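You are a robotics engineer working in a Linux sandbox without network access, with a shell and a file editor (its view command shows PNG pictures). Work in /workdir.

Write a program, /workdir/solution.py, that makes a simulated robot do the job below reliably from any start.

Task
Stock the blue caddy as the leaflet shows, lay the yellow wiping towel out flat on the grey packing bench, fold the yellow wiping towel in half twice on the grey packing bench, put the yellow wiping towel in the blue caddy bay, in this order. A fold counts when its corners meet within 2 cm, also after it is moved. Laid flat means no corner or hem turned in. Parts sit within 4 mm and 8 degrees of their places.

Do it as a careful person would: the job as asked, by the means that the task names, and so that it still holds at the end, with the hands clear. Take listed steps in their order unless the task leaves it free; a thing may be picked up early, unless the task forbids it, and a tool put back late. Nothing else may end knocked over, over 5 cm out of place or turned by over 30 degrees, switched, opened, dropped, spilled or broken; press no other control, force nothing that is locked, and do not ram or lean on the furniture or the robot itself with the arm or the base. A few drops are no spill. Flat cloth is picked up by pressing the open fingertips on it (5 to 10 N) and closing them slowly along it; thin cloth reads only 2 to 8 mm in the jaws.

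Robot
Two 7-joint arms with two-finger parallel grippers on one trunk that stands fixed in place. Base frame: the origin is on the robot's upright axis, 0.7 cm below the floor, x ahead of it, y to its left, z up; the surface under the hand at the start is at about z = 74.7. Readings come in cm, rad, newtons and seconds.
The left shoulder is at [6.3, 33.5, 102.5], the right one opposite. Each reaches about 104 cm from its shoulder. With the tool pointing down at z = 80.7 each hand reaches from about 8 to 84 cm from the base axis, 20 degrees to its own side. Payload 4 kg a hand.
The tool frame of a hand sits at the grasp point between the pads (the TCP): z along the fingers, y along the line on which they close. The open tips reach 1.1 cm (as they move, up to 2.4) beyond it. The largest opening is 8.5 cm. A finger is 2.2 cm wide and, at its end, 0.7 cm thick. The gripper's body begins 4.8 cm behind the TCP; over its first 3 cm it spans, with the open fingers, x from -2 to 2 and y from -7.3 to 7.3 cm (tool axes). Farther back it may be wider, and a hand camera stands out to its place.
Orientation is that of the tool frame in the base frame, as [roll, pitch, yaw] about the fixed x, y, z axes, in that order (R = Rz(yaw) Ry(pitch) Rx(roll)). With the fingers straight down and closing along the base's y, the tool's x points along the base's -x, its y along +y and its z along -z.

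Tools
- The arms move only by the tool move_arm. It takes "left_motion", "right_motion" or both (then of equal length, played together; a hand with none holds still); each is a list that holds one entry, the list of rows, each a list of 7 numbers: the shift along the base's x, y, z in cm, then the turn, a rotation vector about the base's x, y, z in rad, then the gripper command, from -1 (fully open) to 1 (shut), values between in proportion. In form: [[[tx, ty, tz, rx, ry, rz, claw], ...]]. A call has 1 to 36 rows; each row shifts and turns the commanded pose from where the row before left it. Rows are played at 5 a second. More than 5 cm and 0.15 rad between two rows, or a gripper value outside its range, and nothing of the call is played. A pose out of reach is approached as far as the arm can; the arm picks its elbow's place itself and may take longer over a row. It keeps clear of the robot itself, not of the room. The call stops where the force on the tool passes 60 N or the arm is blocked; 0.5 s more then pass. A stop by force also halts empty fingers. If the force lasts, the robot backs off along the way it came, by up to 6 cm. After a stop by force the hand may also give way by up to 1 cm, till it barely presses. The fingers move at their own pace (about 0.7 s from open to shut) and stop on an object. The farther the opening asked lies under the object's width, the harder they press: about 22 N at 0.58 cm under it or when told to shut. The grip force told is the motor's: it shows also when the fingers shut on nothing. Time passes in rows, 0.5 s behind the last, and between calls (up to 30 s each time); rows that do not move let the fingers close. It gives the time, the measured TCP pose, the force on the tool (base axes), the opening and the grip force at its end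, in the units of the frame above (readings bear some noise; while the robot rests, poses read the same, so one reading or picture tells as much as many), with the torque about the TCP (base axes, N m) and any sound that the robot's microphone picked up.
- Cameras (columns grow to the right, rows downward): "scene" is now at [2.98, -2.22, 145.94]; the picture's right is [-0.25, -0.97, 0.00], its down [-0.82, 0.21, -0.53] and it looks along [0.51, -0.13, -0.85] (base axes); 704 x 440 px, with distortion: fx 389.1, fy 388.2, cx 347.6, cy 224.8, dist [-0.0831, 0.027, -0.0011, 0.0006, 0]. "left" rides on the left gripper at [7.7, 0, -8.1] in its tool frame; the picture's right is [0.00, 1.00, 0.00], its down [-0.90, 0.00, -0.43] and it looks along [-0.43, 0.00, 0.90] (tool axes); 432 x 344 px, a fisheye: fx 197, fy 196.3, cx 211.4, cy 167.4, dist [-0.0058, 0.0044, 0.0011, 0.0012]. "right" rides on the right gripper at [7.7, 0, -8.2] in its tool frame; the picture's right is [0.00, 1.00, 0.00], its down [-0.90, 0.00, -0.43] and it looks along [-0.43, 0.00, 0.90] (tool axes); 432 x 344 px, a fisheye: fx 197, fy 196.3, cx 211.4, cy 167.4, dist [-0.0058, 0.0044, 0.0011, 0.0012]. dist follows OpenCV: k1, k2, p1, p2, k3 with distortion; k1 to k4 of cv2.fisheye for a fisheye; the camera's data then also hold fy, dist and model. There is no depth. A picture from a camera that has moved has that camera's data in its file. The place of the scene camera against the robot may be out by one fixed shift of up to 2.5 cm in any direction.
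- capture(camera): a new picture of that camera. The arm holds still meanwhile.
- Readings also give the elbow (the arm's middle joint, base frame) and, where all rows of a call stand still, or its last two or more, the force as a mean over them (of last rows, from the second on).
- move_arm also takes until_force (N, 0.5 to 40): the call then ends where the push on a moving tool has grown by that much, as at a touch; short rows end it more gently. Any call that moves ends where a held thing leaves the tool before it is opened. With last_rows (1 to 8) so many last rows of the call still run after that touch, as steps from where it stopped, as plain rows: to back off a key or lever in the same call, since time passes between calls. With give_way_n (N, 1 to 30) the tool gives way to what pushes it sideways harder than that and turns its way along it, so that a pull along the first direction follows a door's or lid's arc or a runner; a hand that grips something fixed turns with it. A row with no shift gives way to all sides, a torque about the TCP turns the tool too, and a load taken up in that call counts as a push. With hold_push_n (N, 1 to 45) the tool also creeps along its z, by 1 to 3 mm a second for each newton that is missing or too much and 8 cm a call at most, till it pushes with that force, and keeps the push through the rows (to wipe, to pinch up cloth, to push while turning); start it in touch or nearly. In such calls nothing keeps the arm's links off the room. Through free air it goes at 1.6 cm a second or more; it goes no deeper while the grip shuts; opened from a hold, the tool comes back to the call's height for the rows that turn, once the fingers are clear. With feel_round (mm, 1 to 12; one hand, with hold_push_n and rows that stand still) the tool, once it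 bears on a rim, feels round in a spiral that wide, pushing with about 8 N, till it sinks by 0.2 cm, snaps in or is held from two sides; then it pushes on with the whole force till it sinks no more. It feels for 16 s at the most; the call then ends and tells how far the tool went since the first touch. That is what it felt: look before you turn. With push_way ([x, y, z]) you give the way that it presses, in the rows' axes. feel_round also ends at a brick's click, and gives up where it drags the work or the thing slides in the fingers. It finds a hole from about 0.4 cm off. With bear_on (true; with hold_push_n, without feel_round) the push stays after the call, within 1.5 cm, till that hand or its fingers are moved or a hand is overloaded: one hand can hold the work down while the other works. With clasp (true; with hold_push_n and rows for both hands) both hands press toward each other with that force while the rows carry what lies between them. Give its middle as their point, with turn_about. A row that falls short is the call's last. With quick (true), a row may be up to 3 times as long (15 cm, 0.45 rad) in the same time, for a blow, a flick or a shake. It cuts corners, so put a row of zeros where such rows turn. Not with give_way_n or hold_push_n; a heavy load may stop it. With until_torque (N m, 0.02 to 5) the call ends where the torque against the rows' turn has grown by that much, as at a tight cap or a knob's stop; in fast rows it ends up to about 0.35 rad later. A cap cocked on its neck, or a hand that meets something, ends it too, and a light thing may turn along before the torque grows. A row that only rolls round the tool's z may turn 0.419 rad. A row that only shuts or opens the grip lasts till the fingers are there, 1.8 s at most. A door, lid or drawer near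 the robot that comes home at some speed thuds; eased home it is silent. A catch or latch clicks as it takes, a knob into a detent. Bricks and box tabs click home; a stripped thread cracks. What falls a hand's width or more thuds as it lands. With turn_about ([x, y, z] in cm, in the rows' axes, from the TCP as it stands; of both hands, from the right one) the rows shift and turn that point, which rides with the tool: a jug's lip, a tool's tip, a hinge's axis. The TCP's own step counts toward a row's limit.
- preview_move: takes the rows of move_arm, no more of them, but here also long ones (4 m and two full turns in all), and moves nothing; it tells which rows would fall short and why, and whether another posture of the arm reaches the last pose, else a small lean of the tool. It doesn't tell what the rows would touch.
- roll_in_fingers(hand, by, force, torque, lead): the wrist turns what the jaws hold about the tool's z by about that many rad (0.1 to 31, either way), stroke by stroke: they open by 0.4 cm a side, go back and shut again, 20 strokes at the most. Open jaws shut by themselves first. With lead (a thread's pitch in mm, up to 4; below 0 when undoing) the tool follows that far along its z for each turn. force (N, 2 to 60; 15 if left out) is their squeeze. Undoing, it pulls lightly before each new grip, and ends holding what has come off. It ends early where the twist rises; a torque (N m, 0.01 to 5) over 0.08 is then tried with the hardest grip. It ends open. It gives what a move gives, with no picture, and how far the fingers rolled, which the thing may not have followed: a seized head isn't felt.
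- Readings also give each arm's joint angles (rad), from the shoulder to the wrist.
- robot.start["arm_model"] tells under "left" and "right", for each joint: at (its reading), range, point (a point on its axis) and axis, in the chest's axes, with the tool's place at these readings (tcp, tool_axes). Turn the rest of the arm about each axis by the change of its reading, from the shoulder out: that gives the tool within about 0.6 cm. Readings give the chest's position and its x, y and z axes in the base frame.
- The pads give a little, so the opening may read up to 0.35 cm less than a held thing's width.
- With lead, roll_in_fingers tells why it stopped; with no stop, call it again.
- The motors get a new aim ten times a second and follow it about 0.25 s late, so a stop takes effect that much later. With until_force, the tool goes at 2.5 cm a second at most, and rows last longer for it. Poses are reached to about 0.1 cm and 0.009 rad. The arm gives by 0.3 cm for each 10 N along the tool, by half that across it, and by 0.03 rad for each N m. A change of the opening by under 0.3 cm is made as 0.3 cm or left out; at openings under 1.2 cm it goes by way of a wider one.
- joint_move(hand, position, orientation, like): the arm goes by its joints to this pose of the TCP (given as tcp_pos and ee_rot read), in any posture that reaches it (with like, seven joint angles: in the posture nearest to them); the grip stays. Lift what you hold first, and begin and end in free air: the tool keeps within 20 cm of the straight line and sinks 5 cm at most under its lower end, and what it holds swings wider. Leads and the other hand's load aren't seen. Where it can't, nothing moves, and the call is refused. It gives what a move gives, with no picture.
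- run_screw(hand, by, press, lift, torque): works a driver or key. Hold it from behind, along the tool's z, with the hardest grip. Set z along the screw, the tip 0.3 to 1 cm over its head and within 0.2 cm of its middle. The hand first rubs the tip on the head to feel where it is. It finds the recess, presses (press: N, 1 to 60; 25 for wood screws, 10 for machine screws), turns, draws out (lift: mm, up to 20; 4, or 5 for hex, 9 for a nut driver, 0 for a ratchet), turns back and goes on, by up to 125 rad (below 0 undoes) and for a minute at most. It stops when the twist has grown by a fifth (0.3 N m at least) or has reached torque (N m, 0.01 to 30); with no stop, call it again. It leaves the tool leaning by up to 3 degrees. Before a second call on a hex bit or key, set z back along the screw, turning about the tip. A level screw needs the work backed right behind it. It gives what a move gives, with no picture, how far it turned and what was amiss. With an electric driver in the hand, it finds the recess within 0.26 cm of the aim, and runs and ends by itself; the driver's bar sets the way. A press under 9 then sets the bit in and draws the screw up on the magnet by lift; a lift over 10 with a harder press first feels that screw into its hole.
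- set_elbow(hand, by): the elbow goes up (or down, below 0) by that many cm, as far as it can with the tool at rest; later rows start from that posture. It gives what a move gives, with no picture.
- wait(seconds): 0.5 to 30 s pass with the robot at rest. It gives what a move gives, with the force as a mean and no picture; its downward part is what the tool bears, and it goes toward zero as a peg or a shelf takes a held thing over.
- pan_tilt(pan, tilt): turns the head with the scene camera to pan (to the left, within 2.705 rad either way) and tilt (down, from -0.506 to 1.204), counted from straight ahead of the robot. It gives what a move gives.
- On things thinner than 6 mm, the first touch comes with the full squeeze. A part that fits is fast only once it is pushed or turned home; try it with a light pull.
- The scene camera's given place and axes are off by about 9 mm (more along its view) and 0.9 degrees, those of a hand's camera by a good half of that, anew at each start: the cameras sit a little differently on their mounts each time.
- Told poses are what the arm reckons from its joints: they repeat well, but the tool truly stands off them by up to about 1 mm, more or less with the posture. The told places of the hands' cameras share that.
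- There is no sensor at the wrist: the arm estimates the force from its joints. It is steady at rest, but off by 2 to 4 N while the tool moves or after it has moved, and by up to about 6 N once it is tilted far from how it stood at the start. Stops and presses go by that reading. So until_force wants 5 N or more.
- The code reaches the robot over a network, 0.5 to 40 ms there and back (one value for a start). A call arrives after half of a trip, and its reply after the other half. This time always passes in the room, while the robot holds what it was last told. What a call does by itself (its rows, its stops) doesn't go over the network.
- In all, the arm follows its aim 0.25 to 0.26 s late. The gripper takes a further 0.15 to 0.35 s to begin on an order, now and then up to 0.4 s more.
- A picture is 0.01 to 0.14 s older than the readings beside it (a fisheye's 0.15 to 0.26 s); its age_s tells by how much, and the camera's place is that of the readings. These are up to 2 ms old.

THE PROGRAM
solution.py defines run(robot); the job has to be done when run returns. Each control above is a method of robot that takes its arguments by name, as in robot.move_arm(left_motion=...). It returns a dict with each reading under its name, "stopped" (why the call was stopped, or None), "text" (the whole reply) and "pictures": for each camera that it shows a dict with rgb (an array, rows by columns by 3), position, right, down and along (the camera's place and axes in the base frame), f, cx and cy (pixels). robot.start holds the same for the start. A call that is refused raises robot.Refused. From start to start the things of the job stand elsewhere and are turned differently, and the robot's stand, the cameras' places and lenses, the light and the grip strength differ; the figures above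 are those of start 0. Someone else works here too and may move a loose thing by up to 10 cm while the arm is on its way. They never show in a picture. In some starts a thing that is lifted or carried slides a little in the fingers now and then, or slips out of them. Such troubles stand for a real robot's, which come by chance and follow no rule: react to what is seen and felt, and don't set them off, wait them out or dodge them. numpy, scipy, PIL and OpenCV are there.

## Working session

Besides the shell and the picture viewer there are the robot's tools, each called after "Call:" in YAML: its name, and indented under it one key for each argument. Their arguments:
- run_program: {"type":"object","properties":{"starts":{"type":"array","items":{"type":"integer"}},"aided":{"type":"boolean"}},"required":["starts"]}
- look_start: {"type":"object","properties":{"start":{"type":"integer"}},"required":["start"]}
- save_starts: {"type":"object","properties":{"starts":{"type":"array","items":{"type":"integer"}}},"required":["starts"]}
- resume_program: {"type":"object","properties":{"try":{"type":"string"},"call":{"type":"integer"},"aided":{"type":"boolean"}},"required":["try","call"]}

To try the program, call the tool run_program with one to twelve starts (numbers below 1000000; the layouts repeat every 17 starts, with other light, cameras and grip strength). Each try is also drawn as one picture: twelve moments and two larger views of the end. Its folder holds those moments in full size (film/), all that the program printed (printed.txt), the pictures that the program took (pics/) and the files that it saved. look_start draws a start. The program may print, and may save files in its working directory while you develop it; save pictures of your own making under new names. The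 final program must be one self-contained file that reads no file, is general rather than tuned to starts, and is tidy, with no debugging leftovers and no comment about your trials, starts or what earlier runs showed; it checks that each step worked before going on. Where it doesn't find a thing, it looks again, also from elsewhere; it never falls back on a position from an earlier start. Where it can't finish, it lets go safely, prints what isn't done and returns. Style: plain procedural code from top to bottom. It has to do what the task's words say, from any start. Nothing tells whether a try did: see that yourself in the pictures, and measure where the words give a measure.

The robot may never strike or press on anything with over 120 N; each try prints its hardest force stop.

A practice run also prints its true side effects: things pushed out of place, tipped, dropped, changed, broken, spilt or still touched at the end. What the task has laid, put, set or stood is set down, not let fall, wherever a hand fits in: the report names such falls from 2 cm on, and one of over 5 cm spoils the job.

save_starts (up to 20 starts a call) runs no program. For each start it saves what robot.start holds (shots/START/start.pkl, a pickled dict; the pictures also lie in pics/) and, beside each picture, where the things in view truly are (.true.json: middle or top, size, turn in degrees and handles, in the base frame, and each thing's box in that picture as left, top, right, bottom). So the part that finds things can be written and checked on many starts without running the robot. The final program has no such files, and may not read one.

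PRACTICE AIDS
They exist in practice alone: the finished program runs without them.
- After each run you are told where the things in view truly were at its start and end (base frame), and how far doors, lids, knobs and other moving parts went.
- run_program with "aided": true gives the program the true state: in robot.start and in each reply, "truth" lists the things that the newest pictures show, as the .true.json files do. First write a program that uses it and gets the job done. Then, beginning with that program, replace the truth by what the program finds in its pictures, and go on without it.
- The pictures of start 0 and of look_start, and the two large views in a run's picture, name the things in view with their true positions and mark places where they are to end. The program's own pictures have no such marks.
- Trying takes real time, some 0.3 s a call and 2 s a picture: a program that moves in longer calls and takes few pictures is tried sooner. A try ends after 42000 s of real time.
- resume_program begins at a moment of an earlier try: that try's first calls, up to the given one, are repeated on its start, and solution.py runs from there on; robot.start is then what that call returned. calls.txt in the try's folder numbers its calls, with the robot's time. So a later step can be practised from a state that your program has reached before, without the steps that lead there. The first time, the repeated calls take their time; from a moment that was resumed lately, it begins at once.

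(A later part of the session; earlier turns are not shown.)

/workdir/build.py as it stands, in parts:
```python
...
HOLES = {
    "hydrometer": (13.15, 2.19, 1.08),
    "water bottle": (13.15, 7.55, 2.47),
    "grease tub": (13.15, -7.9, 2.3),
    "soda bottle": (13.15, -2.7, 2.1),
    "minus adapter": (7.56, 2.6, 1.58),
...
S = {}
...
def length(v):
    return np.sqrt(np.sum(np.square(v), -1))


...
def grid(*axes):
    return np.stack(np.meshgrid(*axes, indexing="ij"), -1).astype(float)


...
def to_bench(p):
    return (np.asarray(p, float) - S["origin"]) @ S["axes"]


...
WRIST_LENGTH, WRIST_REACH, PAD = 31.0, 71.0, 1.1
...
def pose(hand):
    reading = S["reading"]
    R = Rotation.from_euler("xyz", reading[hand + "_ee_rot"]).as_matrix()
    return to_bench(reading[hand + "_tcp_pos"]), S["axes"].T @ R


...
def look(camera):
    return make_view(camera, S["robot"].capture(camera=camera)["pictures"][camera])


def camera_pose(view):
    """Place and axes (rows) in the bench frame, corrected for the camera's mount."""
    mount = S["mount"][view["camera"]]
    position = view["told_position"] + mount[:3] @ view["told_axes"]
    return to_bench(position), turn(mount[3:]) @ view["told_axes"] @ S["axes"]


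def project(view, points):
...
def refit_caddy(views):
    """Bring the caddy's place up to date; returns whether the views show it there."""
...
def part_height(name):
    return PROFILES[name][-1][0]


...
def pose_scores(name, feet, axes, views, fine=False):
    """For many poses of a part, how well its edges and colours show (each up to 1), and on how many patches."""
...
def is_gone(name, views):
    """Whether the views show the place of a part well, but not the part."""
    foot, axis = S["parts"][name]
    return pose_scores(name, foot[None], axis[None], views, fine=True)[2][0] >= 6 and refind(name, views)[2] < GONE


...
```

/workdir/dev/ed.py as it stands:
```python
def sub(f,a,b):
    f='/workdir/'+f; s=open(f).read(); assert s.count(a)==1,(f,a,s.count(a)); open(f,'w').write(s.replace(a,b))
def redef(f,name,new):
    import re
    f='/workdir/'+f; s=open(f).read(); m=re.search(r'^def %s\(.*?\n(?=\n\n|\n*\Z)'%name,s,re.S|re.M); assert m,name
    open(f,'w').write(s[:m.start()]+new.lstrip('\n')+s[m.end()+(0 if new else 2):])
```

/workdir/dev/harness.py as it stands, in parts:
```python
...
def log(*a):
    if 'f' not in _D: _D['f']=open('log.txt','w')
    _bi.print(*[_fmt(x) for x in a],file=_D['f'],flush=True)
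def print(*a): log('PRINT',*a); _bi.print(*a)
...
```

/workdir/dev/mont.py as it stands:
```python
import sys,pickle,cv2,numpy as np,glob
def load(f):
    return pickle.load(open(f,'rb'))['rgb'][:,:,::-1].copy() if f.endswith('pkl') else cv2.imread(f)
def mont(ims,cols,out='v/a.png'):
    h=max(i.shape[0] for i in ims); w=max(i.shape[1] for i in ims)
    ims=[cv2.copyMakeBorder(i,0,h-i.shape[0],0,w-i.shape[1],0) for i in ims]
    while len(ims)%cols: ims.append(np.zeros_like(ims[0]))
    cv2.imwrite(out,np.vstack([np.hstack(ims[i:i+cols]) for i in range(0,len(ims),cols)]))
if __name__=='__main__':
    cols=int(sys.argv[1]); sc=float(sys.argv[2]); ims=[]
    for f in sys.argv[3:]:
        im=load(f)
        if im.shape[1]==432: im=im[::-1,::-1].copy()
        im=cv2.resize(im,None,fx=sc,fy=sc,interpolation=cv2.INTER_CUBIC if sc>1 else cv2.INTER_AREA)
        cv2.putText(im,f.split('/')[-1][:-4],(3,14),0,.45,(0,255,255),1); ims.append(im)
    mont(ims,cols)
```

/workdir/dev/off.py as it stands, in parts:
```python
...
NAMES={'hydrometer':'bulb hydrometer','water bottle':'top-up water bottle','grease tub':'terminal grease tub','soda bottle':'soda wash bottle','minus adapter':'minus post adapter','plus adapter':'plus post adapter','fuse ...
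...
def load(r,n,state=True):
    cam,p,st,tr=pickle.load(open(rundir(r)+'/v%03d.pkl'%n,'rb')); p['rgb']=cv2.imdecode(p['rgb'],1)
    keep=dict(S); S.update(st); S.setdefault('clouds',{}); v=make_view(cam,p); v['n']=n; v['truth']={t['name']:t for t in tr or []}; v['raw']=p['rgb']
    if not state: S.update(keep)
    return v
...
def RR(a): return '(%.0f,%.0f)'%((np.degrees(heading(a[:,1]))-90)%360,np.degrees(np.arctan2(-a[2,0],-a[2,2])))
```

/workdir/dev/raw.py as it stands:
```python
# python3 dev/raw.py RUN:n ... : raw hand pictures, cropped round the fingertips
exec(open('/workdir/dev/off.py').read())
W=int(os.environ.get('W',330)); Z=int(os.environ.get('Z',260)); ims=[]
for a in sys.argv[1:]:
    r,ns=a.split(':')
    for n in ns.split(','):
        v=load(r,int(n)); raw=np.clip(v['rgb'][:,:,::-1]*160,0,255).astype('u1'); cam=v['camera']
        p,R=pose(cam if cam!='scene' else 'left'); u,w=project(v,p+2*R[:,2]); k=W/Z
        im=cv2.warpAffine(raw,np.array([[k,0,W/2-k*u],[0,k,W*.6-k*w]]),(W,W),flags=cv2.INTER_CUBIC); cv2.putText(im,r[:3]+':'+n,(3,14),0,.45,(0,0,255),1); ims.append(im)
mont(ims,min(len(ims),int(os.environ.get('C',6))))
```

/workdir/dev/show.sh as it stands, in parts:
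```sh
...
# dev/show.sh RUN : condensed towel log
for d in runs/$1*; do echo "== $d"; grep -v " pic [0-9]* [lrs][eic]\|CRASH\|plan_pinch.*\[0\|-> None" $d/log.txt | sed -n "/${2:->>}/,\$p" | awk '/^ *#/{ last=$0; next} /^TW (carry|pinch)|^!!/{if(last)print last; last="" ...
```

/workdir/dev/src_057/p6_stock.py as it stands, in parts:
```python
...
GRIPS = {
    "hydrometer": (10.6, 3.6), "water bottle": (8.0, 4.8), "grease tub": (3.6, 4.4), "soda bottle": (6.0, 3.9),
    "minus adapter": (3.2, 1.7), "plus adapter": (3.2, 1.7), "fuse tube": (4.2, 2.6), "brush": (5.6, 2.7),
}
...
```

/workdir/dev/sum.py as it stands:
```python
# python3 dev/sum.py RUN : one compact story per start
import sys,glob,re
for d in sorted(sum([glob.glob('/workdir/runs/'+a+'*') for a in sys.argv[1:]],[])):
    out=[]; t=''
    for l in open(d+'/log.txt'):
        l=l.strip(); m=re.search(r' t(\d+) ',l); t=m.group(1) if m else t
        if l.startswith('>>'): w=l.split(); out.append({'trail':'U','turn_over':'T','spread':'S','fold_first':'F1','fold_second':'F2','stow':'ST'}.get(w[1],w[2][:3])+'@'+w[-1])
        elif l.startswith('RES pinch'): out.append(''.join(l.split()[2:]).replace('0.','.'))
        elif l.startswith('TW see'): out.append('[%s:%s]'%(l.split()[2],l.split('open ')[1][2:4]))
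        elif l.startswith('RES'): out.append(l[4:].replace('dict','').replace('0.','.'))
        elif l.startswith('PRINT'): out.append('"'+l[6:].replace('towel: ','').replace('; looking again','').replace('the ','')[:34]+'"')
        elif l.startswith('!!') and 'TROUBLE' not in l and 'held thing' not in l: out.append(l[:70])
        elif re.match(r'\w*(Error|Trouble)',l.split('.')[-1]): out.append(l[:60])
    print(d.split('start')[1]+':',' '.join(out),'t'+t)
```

```bash
cd /workdir; python3 dev/sum.py 058
```

```text
100: at@23 hyd@43 wat@68 gre@93 "grease tub: fingers lost their hol" (gr@112 "grease tub: there is no room to gr" (gr@135 "grease tub: there is no room to gr" (gr@158 "grease tub: there is no room to gr" (gr@181 "grease tub: there is no room to gr" (gr@204 "grease tub: there is no room to gr" (gr@227 "grease tub: there is no room to gr" (gr@250 "Stopped, as grease tub could not b" t467
101: at@23 hyd@43 wat@67 gre@94 sod@120 min@145 plu@168 fus@189 "fuse tube: fingers lost their hold" (fu@203 "fuse tube: minus adapter is not wh" (fu@228 "fuse tube: minus adapter is not wh" (fu@253 "fuse tube: minus adapter is not wh" (fu@278 "fuse tube: minus adapter is not wh" (fu@303 "fuse tube: minus adapter is not wh" (fu@328 "fuse tube: minus adapter is not wh" (fu@353 "Stopped, as fuse tube could not be" t602
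103: at@23 hyd@43 wat@66 gre@90 "grease tub: fingers lost their hol" (gr@112 "grease tub: there is no room to gr" (gr@135 "grease tub: there is no room to gr" (gr@158 "grease tub: there is no room to gr" (gr@181 "grease tub: there is no room to gr" (gr@204 "grease tub: there is no room to gr" (gr@227 "grease tub: there is no room to gr" (gr@250 "Stopped, as grease tub could not b" t464
104: at@23 hyd@43 wat@68 gre@93 sod@120 min@145 plu@170 fus@190 bru@215 at@252 [88:30] S@257 U@257 r.45 [91:45] l.85 [94:45] l.45 [97:71] S@315 l.45r.40 [100:98] F1@343 l.45r.40 [103:51] f1 far (.5 .3) near (.3 .5) F2@364 l.93r.88 [106:27] b107 est1.5 x(.5 .5 -.9) y(.3 .7 .3) z(2.2) GAP 1.5 b108 est12.1 x(.6 .8 -.5) y(-.0 .3 .8) z(2.2) GAP 1.4 b109 est.0 x(.6 .8 -.3) y(-.2 -.0 .8) z(2.2) GAP 1.4 ST@441 "towel is no longer where it was" [112:27] ST@451 l.80 [115:26] B116 est.3 x(-.0 -.6 -.4) y(-.8 -1.1 .7) z(2.7) GAP 1.8 "The caddy is stocked, and towel li" t936
106: at@23 hyd@43 wat@69 gre@94 sod@118 min@143 plu@166 fus@192 bru@221 at@250 [88:30] S@255 U@255 r.80 [91:40] l1.24 [94:46] l.44 [97:70] S@315 l.44r.44 [100:96] S@343 l.44r.44 [103:99] F1@371 l.44r.44 [106:52] f1 far (-.1 .7) near (.1 .4) F2@392 l1.08r1.36 [109:27] b110 est1.6 x(.0 .3 -1.1) y(.6 .5 .5) z(2.3) GAP 1.4 b111 est12.6 x(.4 .6 -.5) y(.6 .3 1.0) z(2.2) GAP 1.4 b112 est.0 x(.5 .7 -.3) y(.5 .1 1.1) z(2.2) GAP 1.5 ST@469 "towel is no longer where it was" [115:27] ST@479 l.84 [118:25] B119 est1.7 x(-.1 .2 -1.5) y(.5 .4 .6) z(2.6) GAP 1.7 B120 est1.5 x(.9 1.8 1.8) y(.2 -.4 -.6) z(2.5) GAP 1.9 B121 est7.5 x(1.4 1.9 1.8) y(-.3 -.7 -.9) z(2.3) GAP 2.1 "its corners do not meet in bay; be" at@555 T@555 l.92 [124:21] S@582 U@582 r1.12 [127:34] l1.32 [130:32] "towel cannot be reached there" [132:33] S@632 l1.04r.36 [135:38] U@664 r1.00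 [138:45] l1.00 [141:35] "towel cannot be reached there" [143:36] S@708 l.80r.48 [146:50] U@738 r.48 [149:39] l.64 [152:60] l.44 [155:95] S@796 l.44r.76 [158:97] S@826 l.44r.60 !! CRASH ^^^^^^^^^^^^^^^^^^ File "solution.py", line 406, in shift_han t1866
107: at@23 hyd@43 wat@68 gre@94 sod@119 min@144 plu@167 fus@189 bru@210 at@239 [84:30] S@244 U@244 r.41 [87:33] l.68 [90:27] "towel cannot be reached there" [92:27] S@286 U@286 r.73 [95:48] l.68 [98:35] "towel cannot be reached there" [100:36] S@330 l1.24r.73 [103:33] U@368 r.43 [106:35] l.57 [109:52] l.73 [112:58] S@430 l.65r.41 [115:50] U@458 r.59 [118:44] l.24 "fingers lost their hold" [121:40] S@496 U@496 r.41 [124:39] l.59 [127:50] l.65 [130:70] S@555 l.41r.41 [133:96] S@583 l.41r.41 [136:98] F1@611 l.68r.41 [139:51] notfolded 1 "its first fold is not even; beginn" at@632 T@632 l.81 [142:41] S@653 U@653 r.51 [145:34] l.27 "fingers lost their hold" [148:22] S@691 U@691 r1.00 "right hand did not get towel" [151:22] S@716 U@716 r.73 [154:35] l.41 [157:60] "towel cannot be reached there" [159:62] S@760 U@760 !! REFUSED 762 joint_move it found no way there; nothing moved r.35 [162:50] l.43 [165:48] l.43 [168:60] S@820 l.41r.41 [171:94] S@848 l.59r.43 !! CRASH , rest) ~~~~~^^^^^^^^^^^^^^^^^^^^^^^^^^^^^^^^^^^^^^^^^^^^^^^^ t2125
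108: at@23 hyd@43 wat@67 gre@91 sod@114 min@139 plu@161 "plus adapter: plus adapter does no" (pl@300 !! NOTE 332 the left upper arm leant on something, up to 85 N | hardes "plus adapter: a move was stopped: " !! NOTE 333 the left upper arm leant on something, up to 60 N | hardes !! NOTE 334 the left upper arm leant on something, up to 84 N | hardes "Stopped, as a move was stopped: st" !! NOTE 335 the left upper arm leant on something, up to 66 N | hardes t479
110: at@23 hyd@43 wat@70 gre@95 sod@119 min@142 "minus adapter: minus adapter does " !! NOTE 276 left hand out of reach, approached as far as the arm can:  !! NOTE 277 left hand out of reach, approached as far as the arm can:  !! NOTE 278 left hand out of reach, approached as far as the arm can:  !! NOTE 279 left hand out of reach, approached as far as the arm can:  !! NOTE 280 left hand out of reach, approached as far as the arm can:  !! NOTE 281 left hand out of reach, approached as far as the arm can:  "Stopped, as a pose was out of reac" !! REFUSED 283 joint_move it found no way there; nothing moved !! REFUSED 284 joint_move it found no way there; nothing moved t368
111: at@23 hyd@43 wat@70 gre@95 sod@120 min@145 plu@169 "plus adapter: plus adapter is not " (pl@263 "plus adapter: there is no room to " (pl@286 "plus adapter: there is no room to " (pl@309 "plus adapter: there is no room to " (pl@332 "plus adapter: there is no room to " (pl@355 "plus adapter: there is no room to " (pl@378 "Stopped, as plus adapter could not" t594
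112: at@23 hyd@43 wat@66 gre@89 sod@114 min@137 plu@161 fus@208 bru@230 at@259 [88:30] S@264 U@264 r.41 [91:50] l.65 [94:52] l.43 [97:67] S@323 l.77r.48 [100:96] F1@353 l.48r.60 [103:50] f1 far (-.3 .7) near (.0 .2) F2@374 l1.01r1.25 [106:26] b107 est1.6 x(-.3 -.1 -1.5) y(.8 .9 .8) z(2.2) GAP 1.7 b108 est12.6 x(.1 .3 -.6) y(.8 .7 1.1) z(2.2) GAP 1.3 b109 est7.2 x(.3 .7 -.1) y(.7 .5 1.4) z(2.2) GAP 1.4 "its second fold is not even; begin" at@451 T@451 l.84 [112:24] S@472 U@472 r.67 [115:27] l.79 [118:29] "towel cannot be reached there" [120:30] S@515 U@515 r.67 [123:39] l.65 [126:54] l.48 [129:58] S@573 l.48r.48 [132:98] F1@601 l.43r.43 [135:52] f1 far (.3 .6) near (.5 .0) F2@622 l1.13r1.25 [138:26] b139 est1.8 x(.1 -.4 -1.4) y(.6 .7 .5) z(2.3) GAP 1.6 b140 est.0 x(.5 .2 -.7) y(.5 .8 1.3) z(2.3) GAP 1.5 ST@673 l.00 "left hand did not get towel" [143:27] ST@692 l.67 [146:27] B147 est3.9 x(-.0 .1 -3.8) y(.7 .7 1.5) z(2.2) GAP 4.1 B148 est1.0 x(.0 .1 -.7) y(.8 .7 .9) z(2.9) GAP 1.2 "The caddy is stocked, and towel li" t1640
114: at@23 hyd@43 wat@70 gre@95 sod@118 min@141 plu@161 fus@212 bru@237 at@265 [88:30] S@270 U@270 r.40 [91:44] "towel is no longer where it was" [94:32] S@299 l.65r.72 "a hand fell short" !! NOTE 315 left hand out of reach, approached as far as the arm can:  !! NOTE 316 left hand out of reach, approached as far as the arm can:  "Stopped, as a hand fell short. Not" t539
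115: at@23 hyd@41 wat@66 "water bottle: there is no room to " (wa@69 "water bottle: there is no room to " (wa@90 "water bottle: there is no room to " (wa@111 "water bottle: there is no room to " (wa@132 "water bottle: there is no room to " (wa@153 "water bottle: there is no room to " (wa@174 "water bottle: there is no room to " (wa@195 "Stopped, as water bottle could not" t478
```

```bash
cd /workdir
cat > dev/lg.sh <<'E'
#!/bin/bash
# dev/lg.sh RUN FROM TO : compact log between calls
awk -v a=$2 -v b=$3 '{if(match($0,/#[0-9]+/)) n=substr($0,RSTART+1,RLENGTH-1)+0} n>=a&&n<=b' /workdir/runs/$1*/log.txt | grep -v ' pic [0-9]* [lrs]' | sed 's/move_ //; s/ ey [-0-9.]*//g; s/  */ /g; s/\[ /[/g; s/\b0\././g; s/{until_force:/U/; s/{hold_push_n:/H/; s/; the commanded pose.*//' | cut -c1-${W:-170}
E
chmod +x dev/lg.sh; dev/lg.sh 058_start110 142 172; echo; dev/lg.sh 058_start110 268 277
```

```text
= caddy True [.05 .03 -. ]
= is_seated soda bottle -> True [.2s]
SEAT soda True [.01 -.02 .11] [-.01 -.01] .51 T [-.08 -.01 .09] 0
= stock_part soda bottle -> True [1.3s]
>> stock_part minus adapter at call 142
= is_seated minus adapter -> False [.0s]
#143 joint t217 l [-4.05 .02 32.45] R(-210,-0,-0) F [0 0 1] w 8.51 q3 -.00 
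#144 joint t221 l [19.51 21.89 20.96] R(-180,-24,0) F [2 0 1] w 8.51 q3 1.13 
#146 t223 l [19.45 21.87 8.41] R(-180,-24,0) F [1 0 0] w 8.47 q3 .99 
#148 t224 l [19.47 21.95 8.47] R(-180,-24,-0) F [2 0 0] w 3.32 q3 .99 
#149 t227 l [19.52 21.87 5.76] R(-180,-24,0) F [2 0 0] w 3.32 q3 .95 U9}
#150 t228 l [19.41 21.98 5.9 ] R(-180,-24,-0) F [1 0 0] w 3.32 q3 .96 
#151 t228 l [19.49 21.83 5.83] R(-180,-24,0) F [1 0 -1] w 3.32 q3 .95 
#152 t229 l [19.46 21.93 5.8 ] R(-180,-24,-0) F [1 0 -1] w 3.32 q3 .95 
#153 t231 l [19.45 21.93 5.79] R(-180,-24,-0) F [1 0 -1] w 1.80 q3 .95 
#154 t232 l [19.53 21.91 7.86] R(-180,-24,-0) F [3 0 0] w 1.80 q3 .97 
= pick_up minus adapter -> None [.2s]
#155 t237 l [6.99 2.56 23.27] R(-180,-24,0) F [1 1 -1] w 1.76 q3 1.36 
= caddy True [.07 .05 . ]
HOLD minus True dfoot [-1.05 .01 -.51] dax [.2 . ] s .32 T [-.02 .01 .04] 0 w 1.76 pic 55
#158 t240 l [6.87 2.76 11.83] R(-180,-35,-0) F [2 0 0] w 1.76 q3 1.04 
= caddy True [.03 -.03 . ]
HOLD minus False dfoot [.02 -.02 .01] dax [. -.] s .30 T [.41 .07 .57] 10 w 1.76 pic 57
#161 t241 l [6.84 2.62 10.12] R(-180,-36,-0) F [0 0 -1] w 1.76 q3 1.05 
#162 t244 l [6.78 2.55 8.8 ] R(-180,-36,0) F [2 1 -2] w 1.76 q3 1.05 U6}
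#163 t244 l [6.87 2.55 10.15] R(-180,-36,0) F [2 0 -1] w 1.76 q3 1.04 
= caddy True [.09 . -. ]
HOLD minus True dfoot [-.58 .03 .03] dax [.15 . ] s .31 T [.38 -.03 .54] 10 w 1.76 pic 59
#166 t246 l [6.46 2.59 9.92] R(-180,-45,-0) F [1 0 0] w 1.76 q3 1.21 
#167 t247 l [6.55 2.64 9.96] R(-180,-44,0) F [3 1 0] w 1.76 q3 1.20 
#168 t248 l [6.52 2.6 10.01] R(-180,-45,-0) F [3 1 0] w 1.76 q3 1.21 
#169 t250 l [6.49 2.63 8.61] R(-180,-44,-0) F [1 0 -1] w 1.76 q3 1.20 U6}
#170 t251 l [6.5 2.56 10. ] R(-180,-44,-0) F [2 0 -1] w 1.76 q3 1.21 
#171 t252 l [6.31 2.59 9.98] R(-180,-44,-0) F [3 0 -1] w 1.76 q3 1.22 
#172 t254 l [6.29 2.6 8.55] R(-180,-45,-0) F [3 1 0] w 1.76 q3 1.20 U6}

#268 t350 l [6.49 2.55 10.27] R(-180,-42,0) F [2 1 -1] w 1.76 q3 1.18 
#269 t351 l [6.45 2.67 10.21] R(-180,-43,0) F [1 1 0] w 1.76 q3 1.19 
#270 t354 l [6.44 2.72 8.54] R(-180,-43,0) F [3 -1 -1] w 1.76 q3 1.18 U6}
#271 t354 l [6.4 2.68 10.22] R(-180,-43,-0) F [4 1 0] w 1.76 q3 1.20 
!! TROUBLE in insert the minus adapter does not go into its hole
!! TROUBLE in transfer the minus adapter does not go into its hole
PRINT minus adapter: the minus adapter does not go into its hole; looking again
#272 t356 l [6.48 2.7 23.06] R(-180,-43,-0) F [1 1 -1] w 1.76 q3 1.19 
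#273 t358 l [-7.01 .01 22.79] R(-180,-42,0) F [2 1 -2] w 1.76 q3 1.49 
= caddy True [.08 .02 -. ]
HOLD minus False dfoot [-.01 -.02 -.01] dax [. -.] s .24 T [.71 .03 .96] 21 w 1.76 pic 75
#276 t361 l [-6.85 .07 15.05] R(-180,-43,-0) F [2 1 0] w 1.76 q3 1.14 
!! NOTE 276 left hand out of reach, approached as far as the arm can: row 6 (row 6: joint 4 at its end (1 is at the shoulder); short by 1.8 cm and .0 rad)
#277 t362 l [-6.83 -.05 13.31] R(-180,-42,-0) F [2 0 -1] w 1.76 q3 .87 
!! NOTE 277 left hand out of reach, approached as far as the arm can: row 2 (row 2: joint 4, 5 at its end (1 is at the shoulder); short by 2.0 cm and .0 rad)
```

```bash
cd /workdir && cat > dev/e19.py <<'E'
import re,glob,sys,numpy as np
for d in sorted(sum([glob.glob('/workdir/runs/'+a+'*') for a in sys.argv[1:]],[])):
    seen={}
    for l in open(d+'/log.txt'):
        if l.startswith('HOLD') and ' T ' in l:
            v=[np.array(x.split(),float) for x in re.findall(r'\[([^]]*)\]',l)]; w=l.split(); seen[w[1]]=seen.get(w[1],0)+1
            if (w[2]=='True' or np.abs(v[2]).max()>.25) and seen[w[1]]<4: print(d.split('start')[1],w[1],'pic',w[-1],w[2][0],'est',v[0].round(1),v[1].round(2),'s',w[w.index('s')+1],'TRUE',v[2].round(1),w[-5],'w',w[-3])
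E
python3 dev/e19.py 058 | sed 's/  */ /g; s/\b0\././g'; for a in "100 98 112" "103 98 112" "101 195 203"; do set -- $a; dev/lg.sh 058_start$1 $2 $3 | grep -B4 -A1 'NOTE'; echo; done
```

```text
100 greas pic 39 T est [1.4 1.2 .4] [-.2 -.19] s .00 TRUE [ 14.2 30.8 -16.9] 89 w .00
101 minus pic 55 F est [-.1 -. . ] [. .] s .41 TRUE [-.1 -.3 .1] 1 w 1.76
103 greas pic 39 T est [.2 . .8] [.12 .03] s .00 TRUE [ 20.8 21.2 -15. ] 87 w .00
104 greas pic 39 F est [ . -.1 .2] [-. .04] s .47 TRUE [ . -. .3] 0 w 4.47
104 greas pic 41 F est [-. -.2 .3] [.01 .03] s .36 TRUE [ . -. .4] 0 w 4.47
104 soda pic 47 F est [ . -. .2] [.01 . ] s .61 TRUE [.1 . .3] 0 w 3.75
104 soda pic 49 F est [ . -. .1] [. .] s .65 TRUE [ . -. .3] 0 w 3.75
104 fuse pic 71 T est [ .2 -. .1] [-.03 . ] s .21 TRUE [.1 .1 .2] 0 w 2.65
104 brush pic 77 T est [ . . -1.] [.03 . ] s .35 TRUE [-. -. -1.2] 0 w 2.67
104 brush pic 79 T est [ .8 -. -.4] [-.13 -. ] s .29 TRUE [-.1 . -.3] 1 w 2.67
104 brush pic 81 T est [-1.1 . .4] [.15 . ] s .38 TRUE [-.4 -. .3] 6 w 2.67
107 soda pic 47 F est [-.1 -. -.4] [-. -.01] s .44 TRUE [-.1 -.1 -.3] 0 w 3.75
107 soda pic 49 T est [-.1 -. -.5] [. .] s .44 TRUE [ . -.1 -.5] 0 w 3.75
108 plus pic 61 T est [ 1. -.6 .9] [-.14 .09] s .20 TRUE [ . -. -.] 1 w 1.77
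108 plus pic 63 T est [-1.7 1. -.4] [ .27 -.16] s .24 TRUE [-.7 .4 -.8] 9 w 1.77
108 plus pic 65 F est [-. . -.4] [ .07 -.04] s .18 TRUE [ .3 -.2 -.2] 10 w 1.77
110 minus pic 55 T est [-1. . -.5] [.2 . ] s .32 TRUE [-. . .] 0 w 1.76
110 minus pic 57 F est [ . -. .] [ . -.] s .30 TRUE [.4 .1 .6] 10 w 1.76
110 minus pic 59 T est [-.6 . . ] [.15 . ] s .31 TRUE [ .4 -. .5] 10 w 1.76
111 plus pic 61 T est [ 1.1 -.6 1.1] [-.17 .1 ] s .20 TRUE [-.1 . -. ] 1 w 1.75
111 plus pic 63 T est [-1.9 1. -.5] [ .31 -.18] s .24 TRUE [-.9 .6 -.8] 14 w 1.75
111 plus pic 65 T est [-.1 .1 -1. ] [-.04 .02] s .21 TRUE [ .2 -.1 -.1] 8 w 1.75
112 water pic 31 F est [ .1 -. .1] [. .] s .59 TRUE [ .1 -.1 .3] 1 w 4.61
112 water pic 33 F est [ .1 . -.1] [. .] s .55 TRUE [ . -.1 .4] 0 w 4.61
112 soda pic 47 F est [ .1 -.2 .3] [.01 .01] s .47 TRUE [ .1 -.1 .4] 1 w 3.84
112 soda pic 49 F est [ .1 -.1 .3] [.01 .01] s .54 TRUE [ .1 -.2 .4] 0 w 3.84
112 minus pic 55 T est [ .2 .1 -.1] [-.02 -.02] s .29 TRUE [ . -. .1] 0 w 1.75
112 plus pic 63 T est [ 1.1 -.2 1. ] [-.11 .03] s .16 TRUE [ .1 -. .1] 0 w 1.75
112 plus pic 65 F est [. .1 .2] [ .04 -.01] s .18 TRUE [-.8 .2 -.7] 12 w 1.80
114 plus pic 61 T est [ .7 -.4 .4] [-.13 .08] s .16 TRUE [-. . -.] 1 w 1.75
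114 plus pic 63 T est [ .6 -.3 .4] [-.07 .04] s .12 TRUE [-.4 .3 -.3] 9 w 1.75
114 plus pic 65 T est [-1.5 .8 .1] [ .31 -.18] s .25 TRUE [-.9 .6 -.6] 15 w 1.75
#101 t161 l [3.29 25.01 6.65] R(45,24,-0) F [-1 0 2] w 4.52 q3 .58 
#102 t162 l [3.32 25.05 8.62] R(45,24,-0) F [-1 0 -1] w 4.52 q3 .60 
= pick_up grease tub -> None [.2s]
#103 t164 l [3.49 23.5 23.56] R(45,24,-0) F [-1 -1 0] w 3.35 q3 .76 
!! NOTE 103 heard: thud | stopped in row 9 (left hand): the held thing left the tool
!! TROUBLE in transfer the fingers lost their hold

#100 t163 l [19.93 22.34 5.86] R(-165,-16,0) F [2 1 -1] w 4.48 q3 .91 
#101 t165 l [19.98 22.33 7.83] R(-165,-16,0) F [2 0 -2] w 4.48 q3 .91 
= pick_up grease tub -> None [.2s]
#102 t166 l [19.86 22.41 21.78] R(-165,-16,-0) F [1 0 -2] w 1.00 q3 1.00 
!! NOTE 102 stopped in row 7 (left hand): the held thing left the tool
!! TROUBLE in transfer the fingers lost their hold

#197 t300 l [-18.42 17.11 6.76] R(-180,8,-0) F [0 -2 0] w 2.64 q3 1.40 
#198 t301 l [-18.4 17.12 8.82] R(-180,8,-0) F [1 -2 0] w 2.64 q3 1.46 
= pick_up fuse tube -> None [.2s]
#199 t304 l [-4.59 3.97 12.22] R(-180,8,-0) F [0 -2 1] w .00 q3 1.43 
!! NOTE 199 stopped in row 13 (left hand): the held thing left the tool
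!! TROUBLE in transfer the fingers lost their hold
```

```bash
cd /workdir
rm -f v/a.png; Z=150 W=300 python3 dev/raw.py 058_start110:54 058_start108:60 058_start104:78 058_start101:54 058_start112:62 058_start114:60; cp v/a.png v/b.png; Z=70 W=300 python3 dev/raw.py 058_start110:55 058_start108:61 058_start104:79 058_start101:55 058_start112:63 058_start114:61; python3 -c "
import cv2,numpy as np
cv2.imwrite('v/a.png',np.vstack([cv2.imread('v/b.png'),cv2.imread('v/a.png')]))"
```

```text
(no output)
```

View /workdir/v/a.png

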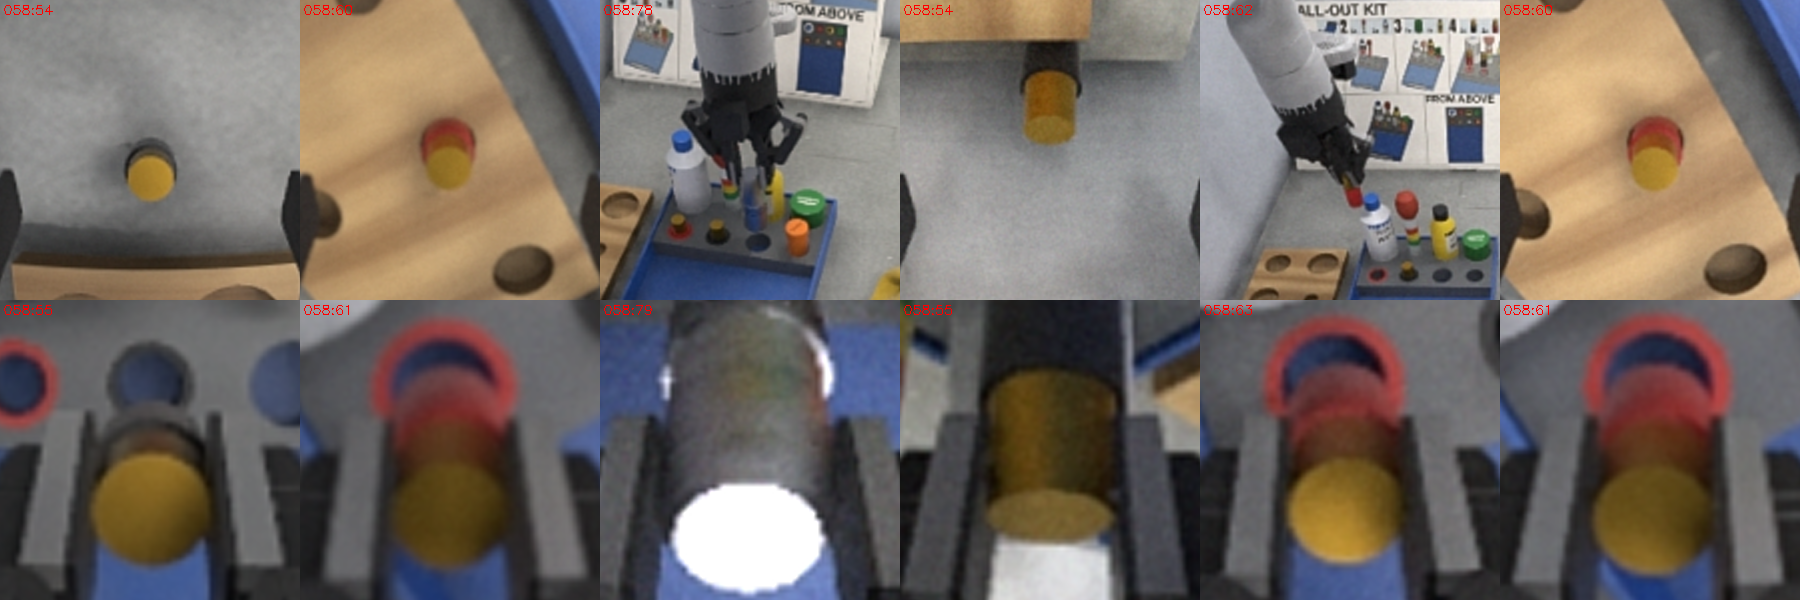

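```bash
cd /workdir && python3 - <<'E'
exec(open('/workdir/dev/ed.py').read())
redef('src/p6_stock.py','check_hold','''
def slid_pose(name, views, tilts):
    """The foot and axis with which the held part matches the views best, if it slid along the pads."""
    (p, R), (foot, axis) = pose("left"), S["hold"]
    foot, axis, grip_height = p + R @ foot, R @ axis, GRIPS[name][0] + PAD
    slides = grid(np.arange(-0.8, 0.85, 0.1), np.arange(-2.0, 1.05, 0.1), tilts).reshape(-1, 3)
    across = np.cross(R[:, 1], axis)
    axes = np.cos(slides[:, 2:]) * axis + np.sin(slides[:, 2:]) * across
    feet = foot + slides[:, :1] * across + (slides[:, 1:2] + grip_height) * axis - grip_height * axes
    edge, colour, _ = pose_scores(name, feet, axes, views)
    best = np.argmax(edge * (colour + 1) / (1 + 0.15 * length(slides * [4, 1, 8])))
    return feet[best], axes[best]


def check_hold(name, tilts=(0.0,)):
    """Look whether the held part has slid in the fingers and the caddy has moved; returns whether either has.

    Tilts can only be told against a plain ground, as the rim of a hole looks like a part's foot.
    """
    views, caddy_was, (p, R) = [look("left"), look("scene")], S["caddy"], pose("left")
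    S["parts"][name] = foot, axis = slid_pose(name, views, tilts)
    slid = length((foot - p - R @ S["hold"][0]) * [1, 1, 0.5]) > 0.25
    if slid:
        S["hold"] = (foot - p) @ R, axis @ R
    refit_caddy(views[:1]) or refit_caddy(views)
    del S["parts"][name]
    return slid or length(S["caddy"] - caddy_was) > 0.5
''')
E
cat > dev/e20.py <<'E'
# slid_pose against the truth on recorded holds
exec(open('/workdir/dev/off.py').read())
N=0
for d in sorted(sum([glob.glob('/workdir/runs/'+a+'*') for a in sys.argv[1:]],[])):
    first={}
    for l in open(d+'/log.txt'):
        if l.startswith('HOLD') and ' T ' in l:
            w=l.split(); name=[n for n in HOLES if n.startswith(w[1])][0]; n=int(w[-1])
            if float(w[-3])<1 or first.get(name,[0,0])[1]>=1 and int(w[-5])>3: continue
            vs=[load(os.path.basename(d),n),load(os.path.basename(d),n+1)]; first.setdefault(name,[S['hold'],0])[1]+=1
            if first[name][1]>2: continue
            S['hold']=first[name][0]; p,R=pose('left'); t=vs[0]['truth'].get(NAMES[name]) or vs[1]['truth'].get(NAMES[name])
            f,a=slid_pose(name,vs,[0.]); est=f-p-R@S['hold'][0]; T=to_bench(t['centre'])-p-R@(S['hold'][0]+S['hold'][1]*part_height(name)/2); N+=1
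            if length(est*[1,1,.5])>.25 or length(T*[1,1,.5])>.25: print(d.split('start')[1],w[1],n,RR(R),'est',est.round(1),'T',T.round(1))
print(N)
E
python3 dev/e20.py 058 | sed 's/  */ /g; s/\b0\././g'
```

```text
101 minus 55 (45,24) est [. . .] T [-.1 -.3 .1]
101 minus 57 (45,24) est [. . .] T [-.2 -.3 . ]
104 brush 77 (180,-0) est [ . -. -1.3] T [-. -. -1.2]
104 brush 79 (180,-1) est [-.1 . -1.2] T [ .1 . -1.3]
107 soda 47 (240,-16) est [-.1 -.2 -.4] T [-.1 -.1 -.3]
112 soda 49 (105,8) est [ . -. .2] T [ .1 -.2 .4]
123
```

```bash
cd /workdir; for s in 100 103; do W=200 dev/lg.sh 058_start$s 103 136 | grep -E 'search_part (gre)|>>|NOTE' | cut -c1-200; done; dev/lg.sh 058_start111 255 290 | grep -E 'search_part plus|TROUBLE'; cat > dev/pv2.py <<'E'
# python3 dev/pv2.py PART RUN:n ... : crops round a part's true place
exec(open('/workdir/dev/off.py').read())
W=int(os.environ.get('W',300)); ims=[]
for a in sys.argv[1:]:
    if ':' not in a: name=[n for n in HOLES if n.startswith(a)][0]; continue
    r,ns=a.split(':')
    for n in ns.split(','):
        v=load(r,int(n)); t=v['truth'].get(NAMES[name])
        if not t: continue
        m=to_bench(t['centre']); k=W/(v['f']*float(os.environ.get('Z',22))/length(camera_pose(v)[0]-m)); u,w=project(v,m)
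        im=cv2.warpAffine(np.ascontiguousarray(v['raw'][:,:,::-1]),np.array([[k,0,W/2-k*u],[0,k,W/2-k*w]]),(W,W),flags=cv2.INTER_CUBIC); cv2.putText(im,r[-3:]+':'+n+' '+str(m.round(1))+' %d'%t['tilt'],(3,14),0,.45,(0,0,255),1); ims.append(im)
mont(ims,min(len(ims),6))
E
rm -f v/a.png; python3 dev/pv2.py gre 058_start100:46,50 058_start103:46,50 plus 058_start111:90,91
```

```text
!! NOTE 103 heard: thud | stopped in row 9 (left hand): the held thing left the tool
>> survey (grease tub) at call 112
= search_part grease tub -> ([7.63 29.58 .03] [.01 . 1. ] .12 .09) [.7s]
= search_part grease tub -> ([5.46 30.81 2.2 ] [1. -.01 -.01] .50 .05) [.7s]
>> survey (grease tub) at call 135
>> survey (grease tub) at call 112
= search_part grease tub -> ([15.26 21.16 .36] [.01 -.02 1. ] .20 .07) [.7s]
= search_part grease tub -> ([17.37 20.78 3.76] [-.99 .13 .05] .55 .03) [.7s]
>> survey (grease tub) at call 135
!! TROUBLE in pick_up the plus adapter is not where it was
!! TROUBLE in transfer the plus adapter is not where it was
= search_part plus adapter -> ([5.29 9.02 .28] [-.01 -. 1. ] .08 .06) [1.2s]
= search_part plus adapter -> ([9.07 8.68 4.32] [-1. .05 -.04] .35 .03) [.9s]
!! TROUBLE in transfer there is no room to grip the plus adapter
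```

View /workdir/v/a.png

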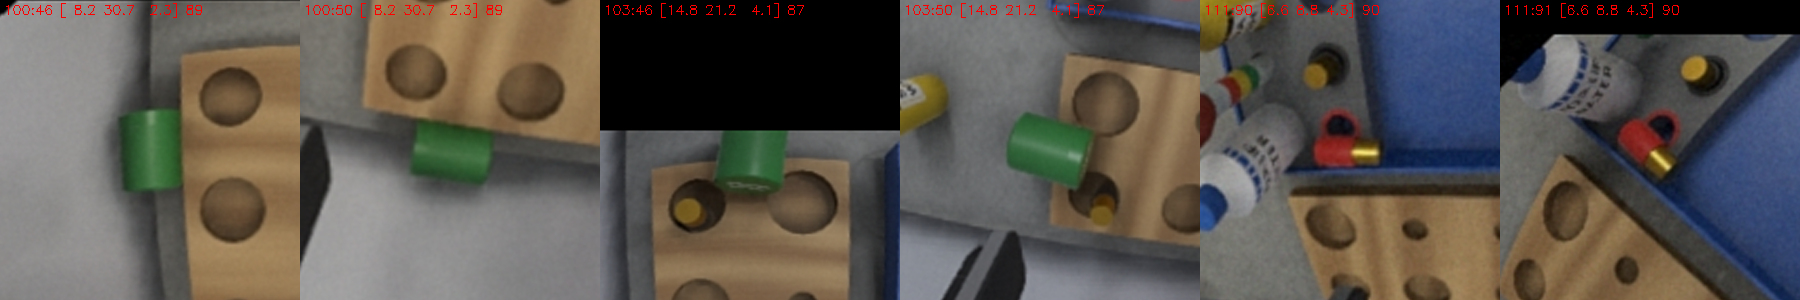

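```bash
cd /workdir
grep -E '#(32[3-9]|33[0-3]) [mj]|NOTE 332' runs/058_start108/log.txt | sed 's/  */ /g' | cut -c1-150; grep 'search_part plus' runs/058_start108/log.txt | tail -2; for a in "104 436 447" "106 466 475" "114 281 292"; do set -- $a; dev/lg.sh 058_start$1 $2 $3 | grep -E 'TROUBLE in|#4?4[0-9] |#47' | head -0;  grep -E '^(TW see|QUAD)' runs/058_start$1/log.txt | grep -A1 -E "TW see (106|112|109|115|91|94) " | grep -v '^--' | tail -4 | sed 's/open.*//'; done; W=130 dev/lg.sh 058_start114 310 316
```

```text
#323 move_ t460 l [-6.38 0.2 9.02] R(-210,-16,-0) F [0 3 0] w 8.51 q3 0.18 ey 3.18 
#325 move_ t462 l [-6.36 0.19 9.05] R(-210,-16,-0) F [-1 3 0] w 3.31 q3 0.18 ey 3.17 
#326 move_ t464 l [-6.44 0.11 6.4 ] R(-210,-16,0) F [0 2 0] w 3.31 q3 -0.21 ey 8.51 {until_force:9}
#327 move_ t465 l [-6.32 0.16 6.41] R(-210,-16,-0) F [ 0 1 -2] w 3.31 q3 -0.36 ey 10.78 
#328 move_ t466 l [-6.51 0.18 6.43] R(-210,-16,-0) F [1 1 0] w 3.31 q3 -0.35 ey 10.60 
#329 move_ t466 l [-6.45 0.21 6.39] R(-210,-16,-0) F [ 0 2 -1] w 3.31 q3 -0.39 ey 11.31 
#330 move_ t468 l [-6.45 0.21 6.39] R(-210,-16,-0) F [ 0 2 -1] w 1.77 q3 -0.39 ey 11.31 
#331 move_ t470 l [-6.44 0.16 8.4 ] R(-210,-16,-0) F [-1 2 -2] w 1.77 q3 -0.71 ey 15.81 
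#332 move_ t473 l [ 4.44 6.13 12.43] R(-211,-16,-2) F [ 0 3 -2] w 1.77 q3 -1.04 ey 25.48 
!! NOTE 332 the left upper arm leant on something, up to 85 N | hardest press of base, trunk or arm so far: 83 N | stopped in row 10 (left hand): the 
#333 move_ t475 l [ 4.55 4.88 16.25] R(-212,-17,-3) F [ 0 3 -1] w 1.77 q3 -1.17 ey 25.41 
= search_part plus adapter -> ([-6.05 -0. 0.63] [ 0.01 -0.01 1. ] 0.26 0.03) [1.1s]
= search_part plus adapter -> ([ 2.95 -19.32 1.05] [0.8 0.45 0.39] 0.15 0.25) [1.1s]
TW see 112 (26.7 -30.6 0.5) (27.3 -30.8 1.0) (27.5 -30.6 1.6) (26.5 -29.8 2.2) 
QUAD 287.97 (4.4 -27.0) (13.8 -41.0) (28.2 -31.0) (17.1 -16.6)
TW see 115 (-14.7 -5.9 1.0) (-15.5 -5.8 1.5) (-15.8 -5.2 2.2) (-14.0 -5.5 2.7) 
QUAD 252.44 (-15.7 -5.5) (0.5 -8.2) (2.1 7.3) (-12.4 11.2)
TW see 109 (16.9 -21.0 0.3) (16.9 -20.4 1.0) (17.2 -20.6 1.6) (15.8 -20.6 2.3) 
QUAD 270.83 (0.2 -21.6) (1.3 -37.5) (18.2 -37.2) (17.3 -21.0)
TW see 115 (27.8 -29.0 0.3) (28.4 -28.6 1.0) (28.5 -29.0 1.6) (27.5 -27.9 2.2) 
QUAD 276.72 (5.4 -28.9) (17.2 -41.3) (29.1 -29.7) (16.2 -16.8)
TW see 91 (-1.4 -36.2 0.4) (3.7 -14.9 0.5) (1.9 -37.2 0.4) (-15.0 -49.0 6.8) 
QUAD 196.13 (-8.2 -46.8) (-3.3 -46.1) (8.1 -24.8) (7.3 -21.3)
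TW see 94 (-4.8 -34.9 0.3) (2.2 -15.5 0.4) (1.9 -37.2 0.4) (0.1 -27.4 1.5) 
QUAD 335.97 (-16.6 -16.8) (-8.7 -40.6) (5.7 -42.4) (1.1 -11.7)
#310 t501 l [-2.14 -20.15 3.03] R(-27,0,0) F [1 5 8] w .65 q3 -.57 r [4.01 -36.16 2.86] R(-209,-0,-0) F [0 -3 9] w .72 q3 .13 
RES pinch l .65 r .72
#311 t509 l [-20.17 -19.05 36.99] R(-4,0,-2) F [3 -21 -1] w .65 q3 -.78 r [-19.09 -38.47 36.75] R(-183,-1,-2) F [0 23 1] w .75 q3 
#312 t511 l [-25.19 -19. 36.84] R(-1,0,-2) F [2 -23 0] w .68 q3 -.80 r [-24.8 -38.6 36.61] R(-180,-0,-2) F [-1 24 0] w .85 q3 -.02
!! TROUBLE in spread a hand fell short
PRINT towel: a hand fell short; looking again
#313 t519 l [-9.33 -19.23 9.95] R(-1,0,-2) F [2 -17 -2] w .65 q3 -.59 r [-8.97 -38.61 9.84] R(-180,-1,-2) F [2 19 0] w .80 q3 .03 
#314 t520 l [-11.12 -19.26 6.52] R(-1,0,-2) F [1 -18 0] w .65 q3 -.55 r [-10.74 -38.65 6.36] R(-179,-0,-2) F [0 19 0] w .80 q3 .02
#315 t523 l [-11.19 -19.82 6.73] R(-2,0,-3) F [-1 0 -1] w 2.05 q3 -.56 r [-10.62 -38.13 6.58] R(-180,-1,-3) F [2 1 0] w 2.00 q3 .0
!! NOTE 315 left hand out of reach, approached as far as the arm can: row 1 (row 1: the arm can't take that pose from this posture
#316 set_e t524 l [-11.18 -19.83 6.74] R(-2,0,-3) F [-1 1 1] w 2.05 q3 -.28 
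!! NOTE 316 left hand out of reach, approached as far as the arm can: row 1
```

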